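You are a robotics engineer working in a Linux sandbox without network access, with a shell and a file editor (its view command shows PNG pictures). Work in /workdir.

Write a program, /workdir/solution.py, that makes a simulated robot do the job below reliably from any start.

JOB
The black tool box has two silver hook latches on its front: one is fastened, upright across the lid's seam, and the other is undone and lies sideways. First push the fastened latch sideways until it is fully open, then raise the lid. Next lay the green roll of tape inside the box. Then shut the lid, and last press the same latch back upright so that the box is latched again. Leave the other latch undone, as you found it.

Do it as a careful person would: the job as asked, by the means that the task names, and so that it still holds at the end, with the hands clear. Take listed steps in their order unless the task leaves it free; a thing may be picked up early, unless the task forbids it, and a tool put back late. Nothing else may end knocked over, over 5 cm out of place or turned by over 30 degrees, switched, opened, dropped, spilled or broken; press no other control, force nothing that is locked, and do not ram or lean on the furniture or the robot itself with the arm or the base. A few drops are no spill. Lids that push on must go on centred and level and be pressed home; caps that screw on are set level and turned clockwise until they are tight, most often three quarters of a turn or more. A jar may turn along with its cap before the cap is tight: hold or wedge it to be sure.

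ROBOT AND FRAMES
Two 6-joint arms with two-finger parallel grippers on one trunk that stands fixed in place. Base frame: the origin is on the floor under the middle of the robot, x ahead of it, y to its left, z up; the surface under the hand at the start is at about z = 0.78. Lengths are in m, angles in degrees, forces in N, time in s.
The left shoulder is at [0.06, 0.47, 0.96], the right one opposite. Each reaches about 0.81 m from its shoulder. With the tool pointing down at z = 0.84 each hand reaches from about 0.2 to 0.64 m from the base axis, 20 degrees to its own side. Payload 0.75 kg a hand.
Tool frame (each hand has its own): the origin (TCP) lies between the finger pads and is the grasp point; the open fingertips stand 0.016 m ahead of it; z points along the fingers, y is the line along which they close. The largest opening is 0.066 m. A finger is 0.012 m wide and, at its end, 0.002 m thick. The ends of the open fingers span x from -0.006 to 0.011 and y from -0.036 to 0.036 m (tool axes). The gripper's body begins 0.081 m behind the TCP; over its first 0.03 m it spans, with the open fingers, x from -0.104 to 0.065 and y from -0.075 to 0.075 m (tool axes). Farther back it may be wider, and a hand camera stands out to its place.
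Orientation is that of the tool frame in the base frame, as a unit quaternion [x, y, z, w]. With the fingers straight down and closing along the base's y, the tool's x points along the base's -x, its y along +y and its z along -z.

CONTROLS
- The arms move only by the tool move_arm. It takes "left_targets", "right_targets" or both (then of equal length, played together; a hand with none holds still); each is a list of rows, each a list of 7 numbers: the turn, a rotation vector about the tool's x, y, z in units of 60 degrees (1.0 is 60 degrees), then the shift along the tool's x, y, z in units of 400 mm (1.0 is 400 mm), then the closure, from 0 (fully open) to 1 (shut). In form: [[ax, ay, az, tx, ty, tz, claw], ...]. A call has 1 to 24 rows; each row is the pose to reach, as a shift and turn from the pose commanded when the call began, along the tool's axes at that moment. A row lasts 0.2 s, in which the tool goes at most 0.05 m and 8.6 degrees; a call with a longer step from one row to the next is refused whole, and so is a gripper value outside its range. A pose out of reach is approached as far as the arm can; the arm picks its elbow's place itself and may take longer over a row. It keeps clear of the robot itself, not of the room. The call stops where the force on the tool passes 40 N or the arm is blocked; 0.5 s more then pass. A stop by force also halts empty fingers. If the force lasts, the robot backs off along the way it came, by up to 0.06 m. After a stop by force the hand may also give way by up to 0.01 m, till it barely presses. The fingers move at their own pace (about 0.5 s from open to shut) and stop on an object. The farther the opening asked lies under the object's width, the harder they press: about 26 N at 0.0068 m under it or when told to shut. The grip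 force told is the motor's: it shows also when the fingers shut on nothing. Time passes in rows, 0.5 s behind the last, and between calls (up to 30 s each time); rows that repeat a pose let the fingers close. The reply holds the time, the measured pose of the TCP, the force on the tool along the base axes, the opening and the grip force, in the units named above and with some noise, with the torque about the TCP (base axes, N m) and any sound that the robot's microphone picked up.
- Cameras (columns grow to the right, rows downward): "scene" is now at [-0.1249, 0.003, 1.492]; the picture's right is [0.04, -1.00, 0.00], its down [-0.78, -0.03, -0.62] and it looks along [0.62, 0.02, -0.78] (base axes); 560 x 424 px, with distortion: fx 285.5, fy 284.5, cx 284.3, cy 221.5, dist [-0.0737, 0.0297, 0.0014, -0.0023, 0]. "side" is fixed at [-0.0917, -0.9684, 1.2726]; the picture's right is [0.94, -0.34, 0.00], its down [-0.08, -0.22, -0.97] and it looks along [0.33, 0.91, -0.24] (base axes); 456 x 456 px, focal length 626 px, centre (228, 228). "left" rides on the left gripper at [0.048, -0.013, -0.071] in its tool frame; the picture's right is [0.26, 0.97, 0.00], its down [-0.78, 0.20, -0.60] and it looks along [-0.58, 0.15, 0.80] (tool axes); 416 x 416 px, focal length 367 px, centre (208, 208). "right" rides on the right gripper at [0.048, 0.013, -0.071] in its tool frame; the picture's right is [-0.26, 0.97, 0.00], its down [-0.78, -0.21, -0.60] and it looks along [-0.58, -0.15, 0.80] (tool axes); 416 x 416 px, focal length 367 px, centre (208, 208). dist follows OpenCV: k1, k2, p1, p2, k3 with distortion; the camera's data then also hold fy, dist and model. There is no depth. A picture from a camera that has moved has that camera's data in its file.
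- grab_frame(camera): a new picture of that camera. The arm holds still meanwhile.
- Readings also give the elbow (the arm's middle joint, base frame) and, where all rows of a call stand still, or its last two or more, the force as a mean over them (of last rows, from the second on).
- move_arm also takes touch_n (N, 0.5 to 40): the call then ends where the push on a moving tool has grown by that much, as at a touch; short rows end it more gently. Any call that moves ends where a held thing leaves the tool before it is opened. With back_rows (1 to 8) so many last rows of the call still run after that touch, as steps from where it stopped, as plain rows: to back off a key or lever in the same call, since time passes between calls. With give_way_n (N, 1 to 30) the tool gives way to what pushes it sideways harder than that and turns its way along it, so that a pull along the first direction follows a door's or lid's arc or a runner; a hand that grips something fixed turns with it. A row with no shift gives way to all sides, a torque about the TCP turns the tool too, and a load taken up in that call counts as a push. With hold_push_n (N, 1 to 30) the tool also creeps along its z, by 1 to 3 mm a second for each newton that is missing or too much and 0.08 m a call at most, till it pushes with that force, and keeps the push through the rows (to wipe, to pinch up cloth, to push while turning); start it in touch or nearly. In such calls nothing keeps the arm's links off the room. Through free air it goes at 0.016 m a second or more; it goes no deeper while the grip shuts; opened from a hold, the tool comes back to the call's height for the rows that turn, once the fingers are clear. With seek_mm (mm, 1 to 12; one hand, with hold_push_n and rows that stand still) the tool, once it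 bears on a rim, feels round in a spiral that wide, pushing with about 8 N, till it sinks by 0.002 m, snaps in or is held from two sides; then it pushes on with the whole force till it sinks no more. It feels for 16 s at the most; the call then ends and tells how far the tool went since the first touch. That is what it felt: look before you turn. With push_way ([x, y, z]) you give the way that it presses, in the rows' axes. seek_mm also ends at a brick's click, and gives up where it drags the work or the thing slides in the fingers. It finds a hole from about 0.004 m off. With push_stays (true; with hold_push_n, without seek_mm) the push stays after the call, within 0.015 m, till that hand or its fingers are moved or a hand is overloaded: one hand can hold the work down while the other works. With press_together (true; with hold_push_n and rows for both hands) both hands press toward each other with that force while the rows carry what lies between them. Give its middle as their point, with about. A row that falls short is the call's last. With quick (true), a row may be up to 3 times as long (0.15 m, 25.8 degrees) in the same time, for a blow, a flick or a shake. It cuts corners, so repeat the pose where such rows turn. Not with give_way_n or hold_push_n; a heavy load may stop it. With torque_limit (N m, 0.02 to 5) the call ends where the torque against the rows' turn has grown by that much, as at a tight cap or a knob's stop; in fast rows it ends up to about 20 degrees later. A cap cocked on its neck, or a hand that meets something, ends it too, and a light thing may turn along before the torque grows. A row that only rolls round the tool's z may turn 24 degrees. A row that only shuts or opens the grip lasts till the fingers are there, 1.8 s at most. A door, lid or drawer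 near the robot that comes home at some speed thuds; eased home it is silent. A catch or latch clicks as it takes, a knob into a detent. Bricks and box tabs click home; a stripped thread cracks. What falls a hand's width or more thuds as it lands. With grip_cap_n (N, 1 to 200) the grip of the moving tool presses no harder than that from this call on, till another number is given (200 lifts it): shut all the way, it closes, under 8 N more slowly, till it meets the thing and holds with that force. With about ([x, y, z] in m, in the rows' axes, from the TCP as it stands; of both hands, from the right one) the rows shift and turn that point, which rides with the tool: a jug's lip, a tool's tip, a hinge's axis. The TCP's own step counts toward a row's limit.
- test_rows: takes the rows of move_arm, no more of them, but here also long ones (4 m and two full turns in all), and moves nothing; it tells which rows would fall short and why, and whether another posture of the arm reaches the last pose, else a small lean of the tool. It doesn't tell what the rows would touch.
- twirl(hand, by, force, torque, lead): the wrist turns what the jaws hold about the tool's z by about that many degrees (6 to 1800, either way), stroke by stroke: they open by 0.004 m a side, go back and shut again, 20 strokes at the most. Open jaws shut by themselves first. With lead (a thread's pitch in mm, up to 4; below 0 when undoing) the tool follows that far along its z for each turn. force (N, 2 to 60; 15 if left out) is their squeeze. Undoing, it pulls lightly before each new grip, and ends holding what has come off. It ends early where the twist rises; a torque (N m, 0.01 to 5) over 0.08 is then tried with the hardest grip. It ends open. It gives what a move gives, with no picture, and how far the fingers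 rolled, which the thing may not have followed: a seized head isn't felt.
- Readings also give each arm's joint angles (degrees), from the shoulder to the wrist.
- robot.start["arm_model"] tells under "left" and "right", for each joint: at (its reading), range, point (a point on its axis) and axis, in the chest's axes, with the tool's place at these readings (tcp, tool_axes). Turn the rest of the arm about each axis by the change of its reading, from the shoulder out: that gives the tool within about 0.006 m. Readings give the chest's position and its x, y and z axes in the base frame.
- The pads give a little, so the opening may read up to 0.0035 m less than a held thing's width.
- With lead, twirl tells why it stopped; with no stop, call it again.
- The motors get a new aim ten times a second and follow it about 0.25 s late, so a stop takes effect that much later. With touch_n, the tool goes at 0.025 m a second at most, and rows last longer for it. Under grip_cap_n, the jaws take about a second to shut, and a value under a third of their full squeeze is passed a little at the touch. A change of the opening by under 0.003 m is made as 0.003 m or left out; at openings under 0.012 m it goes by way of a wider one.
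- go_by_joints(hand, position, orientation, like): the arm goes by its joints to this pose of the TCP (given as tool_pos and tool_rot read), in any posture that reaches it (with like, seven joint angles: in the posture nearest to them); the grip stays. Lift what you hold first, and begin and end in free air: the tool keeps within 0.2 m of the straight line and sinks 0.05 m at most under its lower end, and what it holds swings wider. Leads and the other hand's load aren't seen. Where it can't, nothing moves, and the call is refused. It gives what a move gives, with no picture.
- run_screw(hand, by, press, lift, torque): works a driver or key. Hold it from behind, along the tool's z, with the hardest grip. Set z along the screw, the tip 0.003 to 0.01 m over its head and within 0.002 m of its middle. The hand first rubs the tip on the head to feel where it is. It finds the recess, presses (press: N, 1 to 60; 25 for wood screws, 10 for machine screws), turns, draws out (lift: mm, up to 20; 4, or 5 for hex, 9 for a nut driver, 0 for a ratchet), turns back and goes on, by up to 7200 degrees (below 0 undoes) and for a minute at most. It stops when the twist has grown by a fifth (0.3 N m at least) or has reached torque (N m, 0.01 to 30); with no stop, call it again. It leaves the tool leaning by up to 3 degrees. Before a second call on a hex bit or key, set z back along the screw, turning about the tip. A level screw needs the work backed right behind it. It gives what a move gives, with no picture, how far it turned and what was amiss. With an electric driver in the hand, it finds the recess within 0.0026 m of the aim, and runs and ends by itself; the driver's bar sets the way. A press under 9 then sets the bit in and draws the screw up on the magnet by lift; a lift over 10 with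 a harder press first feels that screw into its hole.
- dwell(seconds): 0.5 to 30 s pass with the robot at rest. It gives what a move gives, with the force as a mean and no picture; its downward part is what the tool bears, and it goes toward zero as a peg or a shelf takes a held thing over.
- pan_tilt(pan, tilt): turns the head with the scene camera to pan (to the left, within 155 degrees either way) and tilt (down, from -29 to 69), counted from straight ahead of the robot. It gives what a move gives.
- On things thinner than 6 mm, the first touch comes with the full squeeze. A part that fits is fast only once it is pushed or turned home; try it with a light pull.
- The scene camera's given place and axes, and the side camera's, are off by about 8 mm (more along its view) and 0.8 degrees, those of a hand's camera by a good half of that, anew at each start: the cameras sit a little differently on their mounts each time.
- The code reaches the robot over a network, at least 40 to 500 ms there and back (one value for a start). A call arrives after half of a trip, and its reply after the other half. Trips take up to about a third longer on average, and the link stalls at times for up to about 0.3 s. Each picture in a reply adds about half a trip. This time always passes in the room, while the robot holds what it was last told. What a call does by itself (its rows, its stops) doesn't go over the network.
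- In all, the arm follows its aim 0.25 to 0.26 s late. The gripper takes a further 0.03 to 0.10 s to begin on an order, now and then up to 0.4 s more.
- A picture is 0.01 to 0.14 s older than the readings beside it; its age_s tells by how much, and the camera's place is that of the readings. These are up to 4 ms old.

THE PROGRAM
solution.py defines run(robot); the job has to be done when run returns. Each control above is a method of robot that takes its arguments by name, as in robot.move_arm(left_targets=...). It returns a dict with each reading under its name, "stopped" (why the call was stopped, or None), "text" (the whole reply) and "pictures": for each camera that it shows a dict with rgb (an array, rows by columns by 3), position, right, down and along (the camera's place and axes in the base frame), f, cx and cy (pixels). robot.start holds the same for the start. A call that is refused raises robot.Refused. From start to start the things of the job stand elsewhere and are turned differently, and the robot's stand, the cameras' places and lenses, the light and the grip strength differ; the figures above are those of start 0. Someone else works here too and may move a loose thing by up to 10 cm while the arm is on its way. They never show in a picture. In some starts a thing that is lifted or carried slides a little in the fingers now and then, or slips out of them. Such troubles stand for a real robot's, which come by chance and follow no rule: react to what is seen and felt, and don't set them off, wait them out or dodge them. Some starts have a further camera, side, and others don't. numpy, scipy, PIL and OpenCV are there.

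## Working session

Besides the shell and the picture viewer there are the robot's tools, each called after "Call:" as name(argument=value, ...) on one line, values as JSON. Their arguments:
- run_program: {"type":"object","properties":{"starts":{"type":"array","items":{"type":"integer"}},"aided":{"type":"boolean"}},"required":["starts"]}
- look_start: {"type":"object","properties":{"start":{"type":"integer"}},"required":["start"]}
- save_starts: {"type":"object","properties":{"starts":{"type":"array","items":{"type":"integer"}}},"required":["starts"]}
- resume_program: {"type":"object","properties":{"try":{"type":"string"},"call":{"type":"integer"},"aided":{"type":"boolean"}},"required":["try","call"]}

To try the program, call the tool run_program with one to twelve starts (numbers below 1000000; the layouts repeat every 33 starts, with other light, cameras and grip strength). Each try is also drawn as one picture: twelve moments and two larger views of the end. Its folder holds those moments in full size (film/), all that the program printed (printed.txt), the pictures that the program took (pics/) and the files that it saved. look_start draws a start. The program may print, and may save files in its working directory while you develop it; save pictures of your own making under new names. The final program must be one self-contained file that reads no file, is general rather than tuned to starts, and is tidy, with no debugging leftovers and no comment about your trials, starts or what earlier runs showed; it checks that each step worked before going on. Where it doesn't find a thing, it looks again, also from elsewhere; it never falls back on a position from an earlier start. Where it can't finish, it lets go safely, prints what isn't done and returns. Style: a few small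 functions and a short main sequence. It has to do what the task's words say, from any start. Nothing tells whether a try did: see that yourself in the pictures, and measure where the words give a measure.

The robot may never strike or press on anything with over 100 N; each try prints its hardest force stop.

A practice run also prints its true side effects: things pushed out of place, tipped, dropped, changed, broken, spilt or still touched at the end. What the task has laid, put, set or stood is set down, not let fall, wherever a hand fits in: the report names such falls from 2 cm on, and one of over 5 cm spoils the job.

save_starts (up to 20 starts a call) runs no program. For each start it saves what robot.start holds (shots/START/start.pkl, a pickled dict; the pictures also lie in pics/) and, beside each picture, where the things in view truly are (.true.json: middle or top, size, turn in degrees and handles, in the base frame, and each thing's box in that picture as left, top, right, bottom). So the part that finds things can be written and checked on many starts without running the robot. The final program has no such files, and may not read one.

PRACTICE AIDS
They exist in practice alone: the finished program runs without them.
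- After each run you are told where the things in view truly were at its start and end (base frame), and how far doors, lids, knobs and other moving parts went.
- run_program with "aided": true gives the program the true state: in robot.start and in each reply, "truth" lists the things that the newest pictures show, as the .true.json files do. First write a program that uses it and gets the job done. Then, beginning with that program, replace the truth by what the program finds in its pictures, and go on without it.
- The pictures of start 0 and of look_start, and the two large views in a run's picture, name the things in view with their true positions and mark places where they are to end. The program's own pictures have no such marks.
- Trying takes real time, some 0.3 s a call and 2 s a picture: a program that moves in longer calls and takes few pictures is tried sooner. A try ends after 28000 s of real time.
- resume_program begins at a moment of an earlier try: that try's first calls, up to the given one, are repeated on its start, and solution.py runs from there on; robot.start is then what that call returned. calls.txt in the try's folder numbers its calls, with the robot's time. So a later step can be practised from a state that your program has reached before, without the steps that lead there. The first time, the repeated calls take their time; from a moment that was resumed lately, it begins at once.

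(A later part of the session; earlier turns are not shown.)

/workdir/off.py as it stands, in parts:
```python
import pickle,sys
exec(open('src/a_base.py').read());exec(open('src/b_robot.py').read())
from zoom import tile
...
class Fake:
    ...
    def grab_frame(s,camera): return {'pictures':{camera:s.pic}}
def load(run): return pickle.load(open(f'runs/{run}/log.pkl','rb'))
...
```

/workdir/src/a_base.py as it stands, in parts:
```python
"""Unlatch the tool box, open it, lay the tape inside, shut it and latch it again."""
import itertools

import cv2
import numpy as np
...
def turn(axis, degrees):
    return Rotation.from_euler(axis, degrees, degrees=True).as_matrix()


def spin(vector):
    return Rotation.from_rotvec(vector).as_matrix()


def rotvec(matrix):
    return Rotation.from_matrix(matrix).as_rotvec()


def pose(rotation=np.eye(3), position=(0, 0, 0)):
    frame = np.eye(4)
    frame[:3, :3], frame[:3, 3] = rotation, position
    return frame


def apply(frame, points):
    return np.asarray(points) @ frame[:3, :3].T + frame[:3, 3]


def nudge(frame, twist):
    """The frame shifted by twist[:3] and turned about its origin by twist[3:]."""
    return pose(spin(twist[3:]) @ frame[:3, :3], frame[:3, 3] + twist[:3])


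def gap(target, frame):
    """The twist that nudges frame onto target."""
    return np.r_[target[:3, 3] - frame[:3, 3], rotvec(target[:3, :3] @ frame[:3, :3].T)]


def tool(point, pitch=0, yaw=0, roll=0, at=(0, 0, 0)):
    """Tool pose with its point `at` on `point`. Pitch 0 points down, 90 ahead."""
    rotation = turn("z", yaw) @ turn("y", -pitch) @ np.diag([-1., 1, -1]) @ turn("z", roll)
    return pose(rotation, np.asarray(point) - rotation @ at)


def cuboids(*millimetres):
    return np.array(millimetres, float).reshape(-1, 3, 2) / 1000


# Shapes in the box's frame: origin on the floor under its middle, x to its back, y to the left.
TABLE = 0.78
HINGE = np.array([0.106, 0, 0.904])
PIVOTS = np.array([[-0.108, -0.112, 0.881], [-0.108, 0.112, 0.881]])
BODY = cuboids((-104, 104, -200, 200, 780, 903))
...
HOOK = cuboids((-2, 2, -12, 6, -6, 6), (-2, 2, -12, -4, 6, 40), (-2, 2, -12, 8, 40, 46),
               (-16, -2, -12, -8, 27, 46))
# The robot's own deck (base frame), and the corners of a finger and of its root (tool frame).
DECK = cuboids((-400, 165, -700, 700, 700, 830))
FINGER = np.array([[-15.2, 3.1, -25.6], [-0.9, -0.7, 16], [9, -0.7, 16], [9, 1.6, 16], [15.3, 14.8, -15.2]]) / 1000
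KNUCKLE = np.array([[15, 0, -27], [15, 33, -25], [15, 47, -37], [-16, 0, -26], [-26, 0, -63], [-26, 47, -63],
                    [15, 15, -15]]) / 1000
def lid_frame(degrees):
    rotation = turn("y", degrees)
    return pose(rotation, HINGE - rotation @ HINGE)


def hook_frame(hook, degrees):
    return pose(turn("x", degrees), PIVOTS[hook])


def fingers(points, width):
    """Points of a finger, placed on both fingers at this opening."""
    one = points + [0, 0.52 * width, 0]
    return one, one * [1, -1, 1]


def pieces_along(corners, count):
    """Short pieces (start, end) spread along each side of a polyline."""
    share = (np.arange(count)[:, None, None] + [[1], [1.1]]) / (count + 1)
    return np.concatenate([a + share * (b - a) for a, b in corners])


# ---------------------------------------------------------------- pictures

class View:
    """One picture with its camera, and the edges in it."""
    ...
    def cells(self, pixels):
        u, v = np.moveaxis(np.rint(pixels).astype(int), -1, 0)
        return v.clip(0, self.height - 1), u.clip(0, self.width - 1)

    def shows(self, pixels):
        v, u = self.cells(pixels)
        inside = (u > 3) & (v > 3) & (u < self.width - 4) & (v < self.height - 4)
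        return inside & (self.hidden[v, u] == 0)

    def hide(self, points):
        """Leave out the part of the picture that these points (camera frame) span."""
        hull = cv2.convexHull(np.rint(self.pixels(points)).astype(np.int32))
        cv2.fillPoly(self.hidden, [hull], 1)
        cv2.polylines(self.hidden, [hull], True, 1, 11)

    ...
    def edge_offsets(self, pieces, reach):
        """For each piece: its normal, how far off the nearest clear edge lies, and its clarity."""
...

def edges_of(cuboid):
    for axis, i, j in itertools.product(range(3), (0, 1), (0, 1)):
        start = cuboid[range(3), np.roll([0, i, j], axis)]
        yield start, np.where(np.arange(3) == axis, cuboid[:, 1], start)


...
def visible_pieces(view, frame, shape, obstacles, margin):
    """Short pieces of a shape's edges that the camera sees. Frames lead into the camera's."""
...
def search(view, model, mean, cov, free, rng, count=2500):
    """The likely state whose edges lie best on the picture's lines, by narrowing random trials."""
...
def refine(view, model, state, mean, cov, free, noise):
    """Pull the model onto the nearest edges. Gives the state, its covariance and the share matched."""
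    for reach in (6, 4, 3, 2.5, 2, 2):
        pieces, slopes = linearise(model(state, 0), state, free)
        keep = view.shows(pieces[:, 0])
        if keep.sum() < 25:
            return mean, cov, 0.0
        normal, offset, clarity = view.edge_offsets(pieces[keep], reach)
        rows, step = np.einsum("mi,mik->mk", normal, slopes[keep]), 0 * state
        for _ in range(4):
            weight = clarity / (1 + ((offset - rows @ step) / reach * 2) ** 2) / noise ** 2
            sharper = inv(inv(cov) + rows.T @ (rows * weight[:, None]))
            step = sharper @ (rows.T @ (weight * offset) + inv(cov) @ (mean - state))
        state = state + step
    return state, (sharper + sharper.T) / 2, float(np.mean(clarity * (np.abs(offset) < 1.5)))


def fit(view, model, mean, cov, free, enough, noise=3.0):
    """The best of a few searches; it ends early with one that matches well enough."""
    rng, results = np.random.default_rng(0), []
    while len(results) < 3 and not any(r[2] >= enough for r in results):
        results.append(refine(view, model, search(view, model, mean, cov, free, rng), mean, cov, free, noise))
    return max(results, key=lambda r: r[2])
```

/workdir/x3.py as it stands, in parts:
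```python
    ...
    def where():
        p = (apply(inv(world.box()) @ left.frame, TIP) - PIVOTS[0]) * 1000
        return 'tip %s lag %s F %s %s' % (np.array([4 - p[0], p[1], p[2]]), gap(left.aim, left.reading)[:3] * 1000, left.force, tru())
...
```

View /workdir/runs/010_start0/film.png

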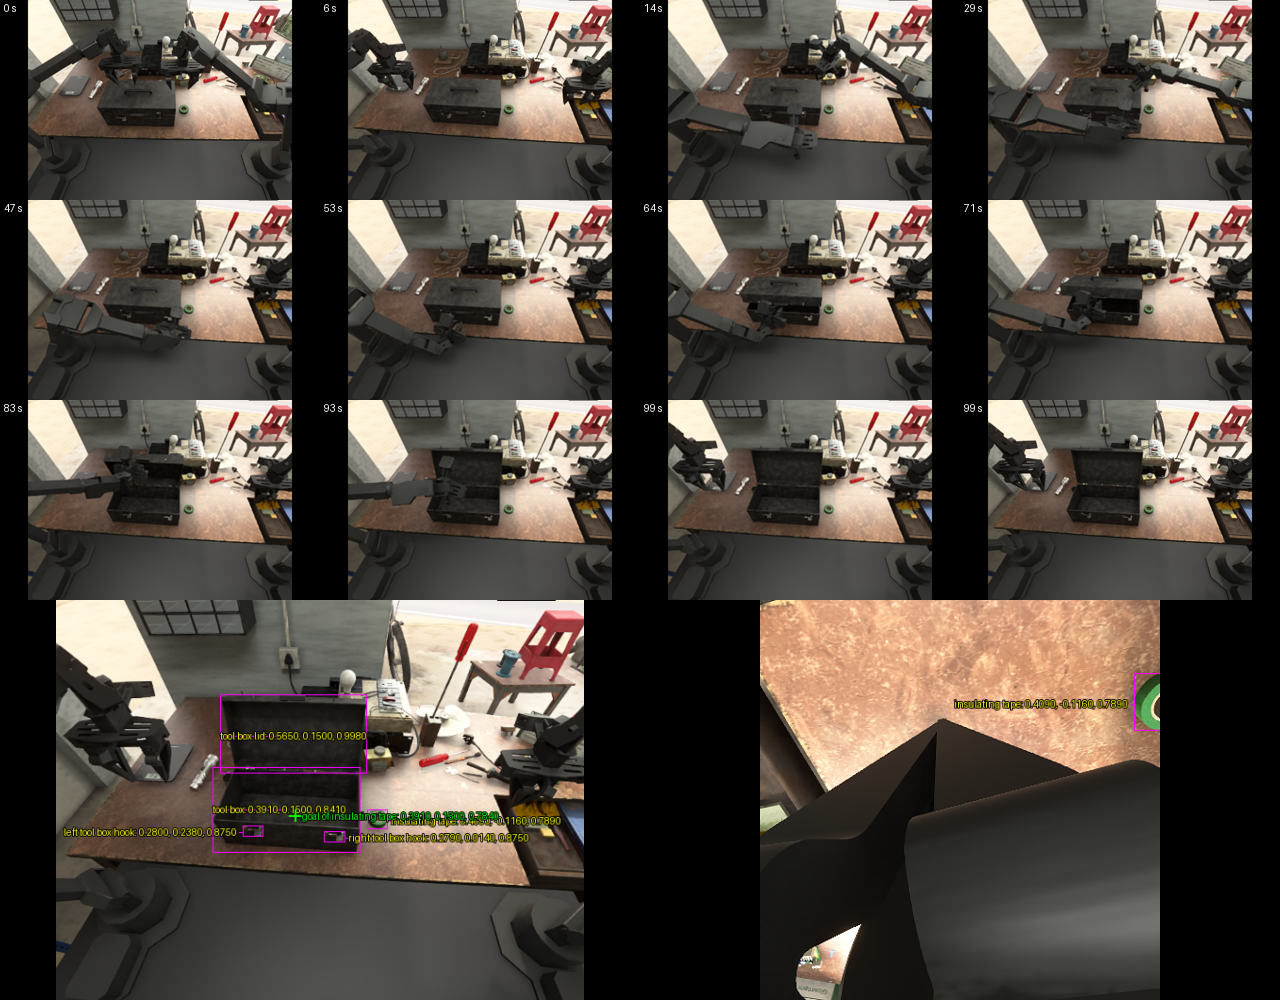

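```bash
cd /workdir && cp -r src src_old && python3 - <<'E'
import re
a=open('src/a_base.py').read()
a=a.replace('import itertools\n','import itertools\nfrom contextlib import contextmanager\n')
a=a.replace('''def cuboids(*millimetres):''','''def raised(frame, height):
    return nudge(frame, np.r_[0, 0, height, 0, 0, 0])


def drawn_back(frame, distance):
    return frame @ pose(position=[0, 0, -distance])


def cuboids(*millimetres):''')
a=a.replace('''TABLE = 0.78
''','''TABLE, BOX_FLOOR, LID_OPEN, LATCH_OPEN = 0.78, 0.784, 105, 90
''')
a=a.replace('''# The robot's own deck''','''TAPE_RADIUS, TAPE_CORE, TAPE_HOLE, TAPE_HEIGHT = 0.031, 0.019, 0.016, 0.019
# The robot's own deck''')
a=a.replace('''# ---------------------------------------------------------------- pictures
''','''def circle_pieces(radius, height, count):
    angles = np.linspace(0, 2 * np.pi, count, endpoint=False)[:, None] + [0, 0.01]
    return np.stack([radius * np.cos(angles), radius * np.sin(angles), height + 0 * angles], -1)


# ---------------------------------------------------------------- pictures
''')
a=a.replace('''

def edges_of(cuboid):''','''
    def support(self, pieces):
        """The share of these pieces that lie on an edge of the picture."""
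        pieces = pieces[self.shows(pieces[:, 0])]
        if len(pieces) < 12:
            return 0.0
        _, offset, clarity = self.edge_offsets(pieces, 2)
        return float(np.mean(clarity * (np.abs(offset) < 1.5)))

    def green_ring(self, camera, level, step=0.002):
        """Where on this level a green ring of the tape's size lies, if there is one."""
        grid = np.stack(np.meshgrid(np.arange(0.15, 0.7, step), np.arange(-0.48, 0.48, step), level), -1)[:, :, 0]
        seen = apply(inv(camera), grid)
        pixels = self.pixels(seen)
        shown = self.shows(pixels) & (seen[..., 2] > 0.03)
        red, green, blue = np.moveaxis(self.log[self.cells(pixels)], -1, 0)
        greenness = np.clip((green - np.maximum(red, blue)) / 0.1 - 0.2, 0, 1)
        radius = np.hypot(*np.mgrid[-25:26, -25:26]) * step

        def share(inner, outer, unseen):
            kernel = ((radius >= inner) & (radius < outer)).astype(float)
            return cv2.filter2D(np.where(shown, greenness, unseen), -1, kernel / kernel.sum())
        score = share(0.021, 0.029, 0.3) - share(0, 0.013, 0.2) - share(0.035, 0.048, 0.1)
        return grid.reshape(-1, 3)[score.argmax(), :2] if score.max() > 0.35 else None


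def edges_of(cuboid):''')
a=a.replace('''    return state, (sharper + sharper.T) / 2, float(np.mean(clarity * (np.abs(offset) < 1.5)))
''','''    return state, (sharper + sharper.T) / 2, view.support(pieces)
''')
a=a[:a.index('def fit(view')]+'''def fit(view, model, priors, free, enough, noise=3.0):
    """The best of a few searches from each prior (mean, cov); it ends with one that matches well enough."""
    rng, results = np.random.default_rng(0), []
    for mean, cov in priors * 3:
        results.append(refine(view, model, search(view, model, mean, cov, free, rng), mean, cov, free, noise))
        if results[-1][2] >= enough:
            break
    return max(results, key=lambda result: result[2])
'''
open('src/a_base.py','w').write(a)
E
cat > src/b_robot.py <<'E'


# ---------------------------------------------------------------- arms

class Failed(Exception):
    """A step that could not be done."""


def require(condition, complaint):
    if not condition:
        raise Failed(complaint)


class Hand:
    """One arm. Its moves are given as true poses: they allow for the joints' errors and friction."""
    JOINTS = [0, 1, 3, 4, 5, 6]
    # Friction: a joint turns only once its command leads it by this much, besides its sag.
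    PLAY = np.radians([0.18, 0.9, 0.42, 0.2, 0.3, 0.2])

    def __init__(self, robot, side):
        self.robot, self.side = robot, side
        model = robot.start["arm_model"][side]
        chest = pose(np.transpose(robot.start["chest axes"]), robot.start["chest position"])
        self.axes = np.array(model["axis"])[self.JOINTS] @ chest[:3, :3].T
        self.points = apply(chest, model["point"])[self.JOINTS]
        self.rest = chest @ pose(spin(rotvec(np.transpose(model["tool_axes"]))), model["tcp"])
        self.rest_joints = np.radians(model["at"])[self.JOINTS]
        self.limits = np.radians(model["range"])[self.JOINTS].T
        s = 1 if side == "left" else -1
        self.nominal_mount = pose(spin(rotvec([[0.2561 * s, -0.7757, -0.5768], [0.9666, 0.2053 * s, 0.153 * s],
                                               [0, -0.5968, 0.8024]])), [0.048, -0.0128 * s, -0.0703])
        self.mount, self.errors, self.closure = self.nominal_mount, np.zeros(6), 0.0
        self.read(robot.start)
        self.aim, self.sag = self.reading, np.zeros(6)

    def read(self, reply):
        self.reading = pose(Rotation.from_quat(reply[self.side + "_tool_rot"]).as_matrix(),
                            reply[self.side + "_tool_pos"])
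        self.joints = self.solve(self.reading, np.radians(reply[self.side + "_joint angles"])[self.JOINTS])
        self.width = reply[self.side + "_grip_width"]
        self.force = np.array(reply[self.side + "_wrist_force"])

    def chain(self, joints):
        """The tool's pose at these joint angles, and the twist that each joint gives it."""
        frame, lines = np.eye(4), []
        for axis, point, rotation in zip(self.axes, self.points,
                                         spin(self.axes * (joints - self.rest_joints)[:, None])):
            lines.append((frame[:3, :3] @ axis, apply(frame, point)))
            frame = frame @ pose(rotation, point - rotation @ point)
        frame = frame @ self.rest
        axes, points = np.swapaxes(lines, 0, 1)
        return frame, np.c_[np.cross(axes, frame[:3, 3] - points), axes].T

    def solve(self, target, joints):
        """Joint angles near the given ones that bring the tool as close to target as it gets."""
        weights = np.array([1, 1, 1, 0.2, 0.2, 0.2])
        for _ in range(60):
            frame, twists = self.chain(joints)
            rows = twists * weights[:, None]
            step = np.linalg.solve(rows.T @ rows + 1e-5 * np.eye(6), rows.T @ (gap(target, frame) * weights))
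            joints = np.clip(joints + step / max(1, norm(step) / 0.3), *self.limits)
            if norm(step) < 1e-5:
                break
        return joints

    @property
    def frame(self):
        return self.chain(self.joints + self.errors)[0]

    @property
    def holds_tape(self):
        return self.closure > 0.1 and self.width > 1.7 * TAPE_RADIUS

    def set_opening(self, width):
        closure = float(np.clip(1 - width / 0.066, 0, 1))
        if closure != self.closure:
            self.closure = closure
            self.play([self.aim] * 3)

    def play(self, aims):
        """Command these poses, one a row."""
        for first in range(0, len(aims), 24):
            steps = [inv(self.aim) @ aim for aim in aims[first:first + 24]]
            rows = [[*np.degrees(rotvec(s[:3, :3])) / 60, *s[:3, 3] / 0.4, self.closure] for s in steps]
            reply = self.robot.move_arm(**{self.side + "_targets": np.array(rows).tolist()})
            self.read(reply)
            if reply["stopped"]:
                self.aim, self.sag = self.reading, np.zeros(6)
                raise Failed(f"the {self.side} arm was stopped ({reply['stopped']})")
            self.aim = self.aim @ steps[-1]

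    def lead(self):
        return self.solve(self.aim, self.joints) - self.joints

    def follow(self, *targets, pace=0.03):
        """Go through the targets in straight lines, by at most `pace` a row."""
        joints, turned_at, way, lead, aims = self.joints, self.joints, np.zeros(6), self.lead(), [self.aim]
        for target in subdivide([self.frame, *targets], pace)[1:]:
            wanted = self.solve(target, joints + self.errors) - self.errors
            require(norm(gap(target, self.chain(wanted + self.errors)[0])) < 0.03,
                    f"the {self.side} arm does not reach")
            moves = np.abs(wanted - joints) > np.radians(0.06)
            turned_at = np.where(moves & (way * (wanted - joints) <= 0), joints, turned_at)
            way, joints = np.where(moves, np.sign(wanted - joints), way), np.where(moves, wanted, joints)
            lead = np.where(way, self.sag + way * self.PLAY, lead)
            aims.append(self.chain(np.clip(wanted + lead, *self.limits))[0])
        self.play(subdivide(aims, 0.045)[1:] + aims[-1:])
        lead, turned = self.lead(), way * (self.joints - turned_at) > np.radians(0.15)
        self.sag = np.where(turned, lead - way * self.PLAY, self.sag.clip(lead - self.PLAY, lead + self.PLAY))

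    def settle(self, target, within=0.0015, pace=0.02):
        """Go to target and work off what the arm falls short."""
        for _ in range(4):
            self.follow(target, pace=pace)
            if norm(gap(target, self.frame)[:3]) < within:
                break


def subdivide(frames, pace):
    """The same path in steps of at most `pace` metres, and of a turn in keeping with that."""
    path = frames[:1]
    for start, end in zip(frames, frames[1:]):
        twist = gap(end, start)
        count = int(max(norm(twist[:3]) / pace, norm(twist[3:]) / min(5 * pace, 0.14))) + 1
        path += [nudge(start, twist * k / count) for k in range(1, count + 1)]
    return path


# ---------------------------------------------------------------- what is known

class World:
    """A Gaussian estimate of the box, its moving parts, the tape and the errors of cameras and joints."""
    BOX, LID, HOOKS, TAPE = [0, 1, 2], 3, [4, 5], [6, 7]
    ERRORS = {"scene": [*range(8, 14)], "left": [*range(14, 20)], "right": [*range(20, 26)]}

    def __init__(self, robot):
        self.robot = robot
        self.hands = {side: Hand(robot, side) for side in ("left", "right")}
        self.left, self.right = self.hands.values()
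        self.state = np.r_[0.37, 0.14, 0, 0, 0, LATCH_OPEN, np.zeros(20)]
        self.cov = np.diag(np.r_[0.05, 0.07, 10, [0.1] * 5, 0.004, 0.004, 0.008, [0.012] * 3, [0.023] * 12] ** 2)
        self.latch = None

    def box(self, state=None):
        x, y, yaw = (self.state if state is None else state)[self.BOX]
        return pose(turn("z", yaw), [x, y, 0])

    def supposing(self, part, value, spread):
        """The estimate with one part forgotten, and taken to be at about this value."""
        state, cov = self.state.copy(), self.cov.copy()
        cov[part], cov[:, part] = 0, 0
        state[part], cov[part, part] = value, spread ** 2
        return state, cov

    def expect(self, part, value, spread):
        self.state, self.cov = self.supposing(part, value, spread)

    def loosen(self, part, spread):
        self.cov[part, part] += np.square(spread)

    def snap(self, camera):
        """A new picture, which knows where its camera truly is in a given state."""
        view, errors = View(self.robot.grab_frame(camera=camera)["pictures"][camera]), self.ERRORS[camera]
        view.errors = errors
        if camera == "scene":
            view.camera = lambda state: view.frame @ nudge(np.eye(4), state[errors])
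            return view
        hand = self.hands[camera]
        joints = hand.solve(view.frame @ inv(hand.nominal_mount), hand.joints)
        view.camera = lambda state: hand.chain(joints + state[errors])[0] @ hand.mount
        for outline in (*fingers(FINGER, hand.width), *fingers(KNUCKLE, hand.width)):
            view.hide(apply(inv(hand.mount), outline))
        if hand.holds_tape:
            view.hide(apply(inv(hand.mount), [*itertools.product((-0.033, 0.033), (-0.033, 0.033), (-0.02, 0.03))]))
        self.loosen(errors, 0.006)
        return view

    def box_model(self, view, only=None):
        def parts(state):
            eye = inv(view.camera(state))
            box = eye @ self.box(state)
            return {"deck": (eye, DECK), "body": (box, BODY), self.LID: (box @ lid_frame(state[self.LID]), LID),
                    **{part: (box @ hook_frame(k, state[part]), HOOK) for k, part in enumerate(self.HOOKS)}}

        def projection(state, margin):
            solids = parts(state)
            pieces = {part: visible_pieces(view, *solids[part], solids.values(), margin)
                      for part in only or ["body", self.LID, *self.HOOKS]}
            return lambda state: view.pixels(np.concatenate(
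                [apply(frame, pieces[part]) for part, (frame, _) in parts(state).items() if part in pieces]))
        return projection

    def tape_model(self, view):
        def projection(state, _):
            foot = circle_pieces(TAPE_RADIUS, 0, 60)
            toward = view.camera(state)[:2, 3] - state[self.TAPE] - foot[:, 0, :2]
            pieces = np.concatenate([circle_pieces(TAPE_RADIUS, TAPE_HEIGHT, 60),
                                     circle_pieces(TAPE_CORE, TAPE_HEIGHT, 40),
                                     foot[(toward * foot[:, 0, :2]).sum(1) > 0.0005]])
            return lambda state: view.pixels(apply(inv(view.camera(state)), pieces + [*state[self.TAPE], TABLE]))
        return projection

    def learn(self, view, model, parts, priors=None, least=0.65):
        """Fit a model to a picture. Tells whether it matched; a poor match is not taken up."""
        state, cov, match = fit(view, model, priors or [(self.state, self.cov)], parts + view.errors, least + 0.15)
        if match >= least:
            self.state, self.cov = state, cov
            for side, hand in self.hands.items():
                hand.errors = state[self.ERRORS[side]]
        return match >= least

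    def see_box(self, camera, lids=()):
        """Look at the box, whose lid may be at any of the given angles."""
        view = self.snap(camera)
        return self.learn(view, self.box_model(view), [*self.BOX, self.LID],
                          [self.supposing(self.LID, lid, 2) for lid in lids])

    def see_latch(self, hook):
        """Look at the box from the left hand, and measure this latch's angle."""
        view, part = self.snap("left"), self.HOOKS[hook]
        others = ["body", self.LID, self.HOOKS[1 - hook]]
        require(self.learn(view, self.box_model(view, others), self.BOX), "the box is not where it was")
        model, angles = self.box_model(view, [part]), np.arange(-2, LATCH_OPEN + 3, 2)
        states = [self.supposing(part, angle, 0)[0] for angle in angles]
        scores = np.convolve([view.support(model(state, 0)(state)) for state in states], [0.25, 0.5, 0.25], "same")
        require(scores.max() > 0.45, "the latch is not to be seen")
        self.expect(part, angles[scores.argmax()], 2)
        self.state[part] = refine(view, model, self.state, self.state, self.cov, [part], 3.0)[0][part]
        return self.state[part]

    def see_tape(self, camera):
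        """Look for the tape. From a hand, its outline also tells how far off it is."""
        view = self.snap(camera)
        spot = view.green_ring(view.camera(self.state), TABLE + TAPE_HEIGHT)
        if spot is not None:
            self.expect(self.TAPE, spot, 0.01)
            if camera != "scene":
                self.learn(view, self.tape_model(view), self.TAPE)
        return spot is not None


def calibrate(hand, picture):
    """Find how the hand's camera sits on its mount from the outlines of the fingers."""
    view = View(picture)
    pieces = np.concatenate([pieces_along([(o[0], o[1]), (o[3], o[4])], 18) for o in fingers(FINGER, hand.width)]
                            + [pieces_along([(o[1], o[2])], 8) for o in fingers(FINGER, hand.width)])

    def mount(state):
        return hand.nominal_mount @ nudge(np.eye(4), state)

    def project(state):
        return view.pixels(apply(inv(mount(state)), pieces))
    prior = np.r_[0, 0.0006, -0.004, 0, 0, 0], np.diag(np.r_[0.0025, 0.0025, 0.0055, [0.008] * 3] ** 2)
    state, _, match = fit(view, lambda *_: project, [prior], [*range(6)], 0.9, noise=1.5)
    return match, mount(state)
E
cat > src/c_task.py <<'E'


# ---------------------------------------------------------------- getting about

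PARK = {"left": tool([0.25, 0.36, 1.12]), "right": tool([0.25, -0.33, 1.08])}
CLEAR = 1.06
# The two corners of a fingertip (tool frame); the heel is the lower one when the hand leans.
TOE, HEEL = np.array([-0.0009, 0, 0.016]), np.array([0.009, 0, 0.016])


def above(frame):
    """The same pose, at a height that is clear of the box."""
    return raised(frame, max(0, CLEAR - frame[2, 3]))


@contextmanager
def at_work(hand, back=0.0):
    """However the work ends: back off along the fingers, rise clear of the box and park, open."""
    sag = hand.sag
    try:
        yield hand
    finally:
        hand.sag, free = sag, drawn_back(hand.frame, back)
        hand.follow(free, above(free), pace=0.02)
        hand.follow(PARK[hand.side], pace=0.04)
        hand.set_opening(0.066)


def prepare(world):
    """Park the hands, and set each one's camera by its fingers."""
    for side, hand in world.hands.items():
        found = [calibrate(hand, world.robot.start["pictures"][side])]
        hand.follow(PARK[side], pace=0.04)
        if found[0][0] < 0.9:
            found.append(calibrate(hand, world.robot.grab_frame(camera=side)["pictures"][side]))
        hand.mount = max(found, key=lambda result: result[0])[1]


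def survey(world):
    """See from the head where the box stands and whether it is open."""
    world.loosen(world.BOX, [0.04, 0.04, 6])
    for pan, tilt in ((5, 52), (20, 46), (-10, 58)):
        world.robot.pan_tilt(pan=pan, tilt=tilt)
        if world.see_box("scene", sorted((0, LID_OPEN), key=lambda lid: abs(lid - world.state[world.LID]))):
            return
    raise Failed("the box is not to be seen")


# ---------------------------------------------------------------- the latch

def face_latch(world, hook):
    """Bring the left hand before a latch and measure its angle."""
    target = world.box() @ tool(PIVOTS[hook] + [-0.14, 0.04, 0.11], 20)
    world.left.follow(above(target), target, pace=0.04)
    return world.see_latch(hook)


def find_fastened_latch(world):
    with at_work(world.left):
        world.latch = next((hook for hook in (0, 1) if face_latch(world, hook) < LATCH_OPEN / 2), None)
    require(world.latch is not None, "no latch is fastened")


@contextmanager
def box_held(world):
    """Press on the lid with the right hand: the box is so light that it would slide before the latch turns."""
    def on_lid(offset, pitch):
        spot = apply(world.box(), np.add([0.02, -0.16, LID[0, 2, 1]], offset))
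        x, y, _ = spot - right.points[0]
        return tool(spot, pitch, np.degrees(np.arctan2(y, x)), at=HEEL)
    with at_work(world.right) as right:
        right.follow(on_lid([-0.03, -0.09, 0.1], 15), pace=0.04)
        require(world.see_box("right"), "the box is not where it was")
        right.set_opening(0)
        right.follow(on_lid([0, 0, 0.03], 30))
        right.follow(on_lid([0, 0, -0.002], 30), pace=0.01)
        right.play(subdivide([right.aim, raised(right.aim, -0.04)], 0.005))
        yield


def latch_pose(world, degrees, way, off=0.0):
    """A fingertip of the open left hand on the latch's tab, on the side from which it turns this way."""
    if way > 0:
        # At first the finger keeps in front of the pin that the hook catches.
        shift = [-np.interp(degrees, [15, 45], [0.0095, 0.005]) - off, 0, 0.0065]
        point, pitch, yaw = turn("x", degrees) @ [0, -0.008, 0.038] + shift, 45, -10
    else:
        shift = [-0.004 - off, 0, -0.013 * np.sin(np.radians(degrees))]
        point, pitch, yaw = turn("x", degrees) @ [0, -0.012, 0.038] + shift, 55, 5
    return world.box() @ tool(PIVOTS[world.latch] + point, pitch, yaw, at=TOE + [0, 0.0335 * way, 0])


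def swing_latch(world, goal):
    """Push the latch round to the goal in short strokes, measuring it after each."""
    def measure():
        world.loosen(world.BOX, [0.002, 0.003, 0.6])
        return world.see_latch(world.latch)
    way = 1 if goal else -1
    with box_held(world), at_work(world.left, back=0.04) as left:
        finger = face_latch(world, world.latch) - 16 * way
        for off in (0.03, 0):
            left.settle(latch_pose(world, finger, way, off))
            angle = measure()
        for _ in range(8):
            left_to_go = way * (goal - angle)
            if left_to_go < 2.5:
                break
            stroke = np.linspace(finger, angle + way * min(left_to_go + 6, 34), 7)
            left.follow(*[latch_pose(world, degrees, way) for degrees in stroke[1:]], pace=0.005)
            finger, angle = stroke[-1], measure()
        left.follow(latch_pose(world, angle - 14 * way, way), pace=0.005)
        left.follow(latch_pose(world, angle - 14 * way, way, 0.02), pace=0.01)
        require(abs(measure() - goal) < 4, "the latch has not come round")


# ---------------------------------------------------------------- the lid

CAGE = 0.034


def lip_pose(world, degrees):
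    """The left hand with the lid's lip loose between its fingers, so that the lid can fall neither way."""
    swerve, rise, height = (np.interp(degrees, [0, LID_OPEN], ends) for ends in ([15, 38], [-5, 48], [0.025, 0.03]))
    rotation = turn("y", -rise) @ tool([0, 0, 0], 90, -swerve, 90)[:3, :3]
    upper_tip = LID[0, :, 0] * [1, 0, 1] + [-0.005, 0, height]
    return world.box() @ lid_frame(degrees) @ pose(rotation, upper_tip - rotation @ (TOE + [0, CAGE / 2, 0]))


def swing_lid(world, goal):
    """Ease the lid up or down to the goal."""
    start = world.state[world.LID]
    if abs(start - goal) < 5:
        return
    with at_work(world.left, back=0.05) as left:
        left.follow(above(drawn_back(lip_pose(world, start), 0.07)), pace=0.04)
        for distance in (0.06, 0.03):
            left.settle(drawn_back(lip_pose(world, start), distance), within=0.003)
            require(world.see_box("left"), "the lid is not where it was")
        left.set_opening(CAGE)
        left.settle(lip_pose(world, start), pace=0.008)
        for stage in np.linspace(start, goal, 25)[1:].reshape(4, -1):
            left.follow(*[lip_pose(world, degrees) for degrees in stage], pace=0.01)
            world.expect(world.LID, stage[-1], 3)
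            world.loosen(world.BOX, [0.001, 0.001, 0.3])
            world.see_box("left")
    survey(world)
    require(abs(world.state[world.LID] - goal) < 5, "the lid has not followed")


# ---------------------------------------------------------------- the tape

LEAN, GRIP_HEIGHT = 33, 0.004


def tape_pose(world, spot, level, behind=0.0):
    """The right hand, pointing along the box, round a tape that lies at this spot, or some way behind it."""
    yaw = world.state[world.BOX[2]] + 90
    return tool(np.r_[spot, level + GRIP_HEIGHT] + turn("z", yaw) @ [0.003 - behind, 0, 0], LEAN, yaw, at=HEEL)


def in_box(world, spot):
    return (np.abs(apply(inv(world.box()), [*spot, 0])[:2]) < BODY[0, :2, 1]).all()


def berth(world):
    """Where the tape is to lie: as near the right arm as leaves room for the hand."""
    return apply(world.box(), [-0.01, -0.062, 0])[:2]


def find_tape(world):
    """Look for the tape from the head, then from the right hand, over the table and into the box."""
    if world.see_tape("scene"):
        return
    for spot in ([0.33, -0.2], [0.47, -0.15], berth(world)):
        world.right.follow(above(tape_pose(world, spot, TABLE)), pace=0.04)
        if world.see_tape("right"):
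            return
    raise Failed("the tape is not to be seen")


def pick_tape(world):
    """Close in on the tape, looking again at each stage in case it has been moved, and grip it."""
    def target(behind, height=0.0):
        return raised(tape_pose(world, world.state[world.TAPE], TABLE, behind), height)
    right, stages = world.right, [0.12, 0.04, 0.012]
    right.follow(above(target(0.03)), pace=0.04)
    for height in stages:
        right.settle(target(0.03, height), within=height / 8)
        before = world.state[world.TAPE]
        require(world.see_tape("right"), "the tape is not where it was")
        require(height == stages[0] or norm(world.state[world.TAPE] - before) < 0.015, "the tape has been moved")
    right.settle(target(0.025), within=0.001)
    right.follow(target(0), pace=0.004)
    right.set_opening(0.045)
    require(right.holds_tape, "the fingers have missed the tape")


def set_tape_down(world, spot, level):
    right = world.right
    right.follow(above(right.frame), pace=0.02)
    require(right.holds_tape, "the tape has slipped")
    right.follow(above(tape_pose(world, spot(), level)))
    right.settle(raised(tape_pose(world, spot(), level), 0.15), within=0.004)
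    require(world.see_box("right"), "the box is not where it was")
    right.settle(raised(tape_pose(world, spot(), level), 0.13), within=0.002)
    right.follow(raised(tape_pose(world, spot(), level), 0.02), pace=0.012)
    right.follow(raised(tape_pose(world, spot(), level), -0.002), pace=0.004)
    require(right.holds_tape, "the tape has slipped")
    right.set_opening(0.066)


def stow_tape(world):
    with at_work(world.right) as right:
        find_tape(world)
        if not in_box(world, world.state[world.TAPE]):
            pick_tape(world)
            set_tape_down(world, lambda: berth(world), BOX_FLOOR)
            right.follow(raised(right.frame, 0.13), pace=0.012)
            require(world.see_tape("right") and in_box(world, world.state[world.TAPE]), "the tape is not in the box")


# ---------------------------------------------------------------- the job

def attempt(world, step, *arguments, tries=4):
    """Do a step; after a failure, look the place over and try it again."""
    for tried in range(1, tries + 1):
        try:
            survey(world)
            return step(world, *arguments)
        except Failed as complaint:
            print(f"{step.__name__}, try {tried}: {complaint}")
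    raise Failed("giving up")


def run(robot):
    world = World(robot)
    steps = [("find the fastened latch", find_fastened_latch),
             ("open the latch", swing_latch, LATCH_OPEN),
             ("raise the lid", swing_lid, LID_OPEN),
             ("lay the tape in the box", stow_tape),
             ("shut the lid", swing_lid, 0),
             ("fasten the latch", swing_latch, 0)]
    try:
        prepare(world)
        while steps:
            attempt(world, *steps[0][1:])
            steps.pop(0)
        print("Done: the tape is in the box, and the box is shut and latched.")
    except (Failed, robot.Refused) as complaint:
        print(f"Stopped ({complaint}). Not done:", ", ".join(step[0] for step in steps))
E
```

```text
(no output)
```

```bash
cd /workdir && cat > ksim.py <<'E'
import pickle,json,sys,inspect
src=''.join(open(f'src/{n}.py').read() for n in ('a_base','b_robot','c_task'))
exec(src)
np.set_printoptions(precision=1,suppress=True,linewidth=190)
def boxpts(c,n=4): return np.array(list(itertools.product(*[np.linspace(a,b,n) for a,b in c])))
HULL=np.r_[boxpts([(-.035,.035),(-.075,.075),(-.111,-.081)]),boxpts([(.035,.065),(-.03,.03),(-.111,-.065)],3),boxpts([(-.104,-.035),(-.03,.03),(-.111,-.081)],3)]
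FULL=boxpts([(-.104,.065),(-.075,.075),(-.111,-.081)],5)
def dist(P,frame,c):
    q=apply(inv(frame),P); d=np.maximum(c[:,0]-q,q-c[:,1]); return np.where((d<0).all(1),d.max(1),norm(d.clip(0),axis=1))
class Sim:
    class Refused(Exception): pass
    def __init__(s,n,move=None):
        s.start=pickle.load(open(f'shots/{n}/start.pkl','rb'));s.T={}
        for cam in ('left','right','side','scene'):
            try: s.T.update({t['name']:t for t in json.load(open(f'shots/{n}/pics/000_{cam}.true.json'))['things']})
            except FileNotFoundError: pass
        b=s.T['tool box'];s.box=[*b['centre'][:2],b['yaw']+90];s.tape=np.array(s.T['insulating tape']['centre'][:2]);s.lid=0;s.hook=0
        if move is not None: s.tape=s.tape+move
        s.h={k:Hand(s,k) for k in ('left','right')};s.r=dict(s.start);s.stats={};s.calls=0;s.rows=0
    def note(s,k,v):
        k=(s.step,k)
        if v<s.stats.get(k,9e9): s.stats[k]=v
    def links(s,h):
        f=np.eye(4);P=[]
        for axis,point,rot in zip(h.axes,h.points,spin(h.axes*(h.joints-h.rest_joints)[:,None])):
            P.append(apply(f,point));f=f@pose(rot,point-rot@point)
        f=f@h.rest
        return f,np.r_[np.linspace(P[2],P[4],10),np.linspace(P[4],apply(f,[0,0,-.12]),3)]
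    def move_arm(s,**kw):
        (k,rows),=kw.items();side=k.split('_')[0];h=s.h[side];base=h.aim;s.calls+=1;s.rows+=len(rows)
        st=[f.function for f in inspect.stack(0)];s.step=next((f for f in st if f in('find_fastened_latch','swing_latch','swing_lid','pick_tape','set_tape_down','stow_tape','prepare')),'?')[:10]+side[0].upper()
        loc=next((f.frame.f_locals for f in inspect.stack(0) if f.function=='swing_lid'),None) if 'swing_lid' in st else None
        for i,r in enumerate(rows):
            aim=base@pose(spin(np.radians(np.array(r[:3])*60)),np.array(r[3:6])*.4);g=gap(aim,h.aim);assert norm(g[:3])<.05 and np.degrees(norm(g[3:]))<8.6
            h.aim=aim;q=h.solve(aim,h.joints);s.note('-dq',-np.degrees(np.abs(q-h.joints).max()));h.joints=q
            s.note('limit',np.degrees(min((q-h.limits[0]).min(),(h.limits[1]-q).min())));s.note('q5',abs(np.degrees(q[4])))
            f,L=s.links(h);B=pose(turn('z',s.box[2]),[*s.box[:2],0]);P=apply(f,HULL)
            if loc and 'stage' in loc and 'at_work' not in st:
                t=apply(inv(B)@f,TOE)-HINGE;s.lid=np.clip(np.degrees(np.arctan2(t[2],-t[0]))-2,0,105)
            walls=cuboids((-104,-100,-200,200,780,903),(100,104,-200,200,780,903),(-104,104,-200,-196,780,903),(-104,104,196,200,780,903))
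            solids=[('body',B,c) for c in walls]+[('lid',B@lid_frame(s.lid),c) for c in LID]+[('deck',np.eye(4),DECK[0])]
            solids+=[('base',np.eye(4),np.array([[-.01,.13],[y-.07,y+.07],[.8,.99]])) for y in(-.47,.47)]
            for n,t in s.T.items():
                if 'size' in t and n not in('tool box','insulating tape') and t['tilt']<20: solids.append(('clut',pose(turn('z',t['yaw']),t['centre']),np.outer(t['size'],[-.5,.5])))
            for n,F,c in solids:
                if 'box_held' in st and n=='lid': continue
                s.note(n,1000*min(dist(P,F,c).min(),dist(L,F,c).min()-.035))
                if n in('deck','body'): s.note(n+'F',1000*dist(apply(f,FULL),F,c).min())
            o=s.h['left' if side=='right' else 'right'];fo,Lo=s.links(o);A=np.r_[P,L];Bo=np.r_[apply(fo,HULL),Lo]
            s.note('other',1000*norm(A[:,None]-Bo,axis=2).min())
        w=.066*(1-rows[-1][6])
        if side=='right' and s.step.startswith(('pick','set')): w=max(w,.061)
        if s.step.startswith('set'): s.tape=f[:2,3]
        s.r.update({side+'_tool_pos':f[:3,3],side+'_tool_rot':Rotation.from_matrix(f[:3,:3]).as_quat(),side+'_joint angles':np.insert(np.degrees(q),2,0),side+'_grip_width':w,'stopped':None})
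        if 'swing_latch' in st:
            l=next(f.frame.f_locals for f in inspect.stack(0) if f.function=='swing_latch')
            if 'stroke' in l: s.hook=np.clip(l['stroke'][-1],0,90)
        return s.r
    def pan_tilt(s,**k): pass
Hand.PLAY=np.zeros(6)
def calibrate(h,p): return 1,h.mount
def see_box(w,*a): w.state[:3]=w.robot.box;w.state[3]=w.robot.lid if w.robot.lid<100 else 105;return True
def see_latch(w,h): see_box(w);return w.robot.hook
def see_tape(w,c): w.state[w.TAPE]=w.robot.tape;return True
World.see_box,World.see_latch,World.see_tape=see_box,see_latch,see_tape
if __name__=='__main__':
    worst={}
    for n in [int(a) for a in sys.argv[1:]] or range(33):
        s=Sim(n);print(n,end=' ');run(s)
        for k,v in s.stats.items(): worst.setdefault(k,[]).append((round(v),n))
    print(s.calls,s.rows)
    steps=list(dict.fromkeys(k[0] for k in worst));keys=list(dict.fromkeys(k[1] for k in worst))
    print(' '*12+''.join('%10s'%k for k in keys))
    for st in steps: print('%12s'%st+''.join('%10s'%('%d@%d'%min(worst.get((st,k),[(0,-1)]))) for k in keys))
E
time python3 ksim.py 0 3 5 10 13 19 22 25 32
```

```text
0 Done: the tape is in the box, and the box is shut and latched.
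3 Done: the tape is in the box, and the box is shut and latched.
5 Done: the tape is in the box, and the box is shut and latched.
10 stow_tape, try 1: the right arm does not reach
stow_tape, try 2: the right arm does not reach
stow_tape, try 3: the right arm does not reach
stow_tape, try 4: the right arm does not reach
Stopped (giving up). Not done: lay the tape in the box, shut the lid, fasten the latch
13 stow_tape, try 1: the right arm does not reach
stow_tape, try 2: the right arm does not reach
stow_tape, try 3: the right arm does not reach
stow_tape, try 4: the right arm does not reach
Stopped (giving up). Not done: lay the tape in the box, shut the lid, fasten the latch
19 Done: the tape is in the box, and the box is shut and latched.
22 stow_tape, try 1: the right arm does not reach
stow_tape, try 2: the right arm does not reach
stow_tape, try 3: the right arm does not reach
stow_tape, try 4: the right arm does not reach
Stopped (giving up). Not done: lay the tape in the box, shut the lid, fasten the latch
25 Done: the tape is in the box, and the box is shut and latched.
32 Done: the tape is in the box, and the box is shut and latched.
82 659
                   -dq     limit        q5      body     bodyF       lid      deck     deckF      base      clut     other
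    prepareL    -10@19     16@22    100@19     281@5    296@19    208@32     355@5     371@5     203@0     390@0      86@5
    prepareR    -30@13     16@13      94@0     270@5    274@19     213@5     316@0     332@0     169@0     383@3    285@13
 find_fasteL    -12@13      24@0     72@13     213@0     213@0     161@0     200@0     215@0    153@13     402@0    197@25
 swing_latcR    -15@13      32@0     32@19     57@10      71@0      0@-1     160@3     152@3     169@0     183@0    184@22
 swing_latcL    -33@25     13@25     47@13      70@0      69@0      39@0       9@0      18@0    153@13     290@0     16@25
  swing_lidL    -18@13     13@13     10@13      67@0      79@0       8@0      15@3      14@3     19@13     276@0    281@19
  pick_tapeR    -11@19     34@13      19@3      32@0      32@0     33@19     30@22     24@22     108@3      95@0    328@22
 set_tape_dR    -25@25     12@25      20@3      15@0      15@0     35@19     46@22     34@22     126@3      53@0     132@3
  stow_tapeR     -29@0      12@0     24@19      15@0      15@0      42@0      73@3      63@3    168@22      61@0    131@32
real	0m16.139s
user	0m15.868s
sys	0m0.384s
```

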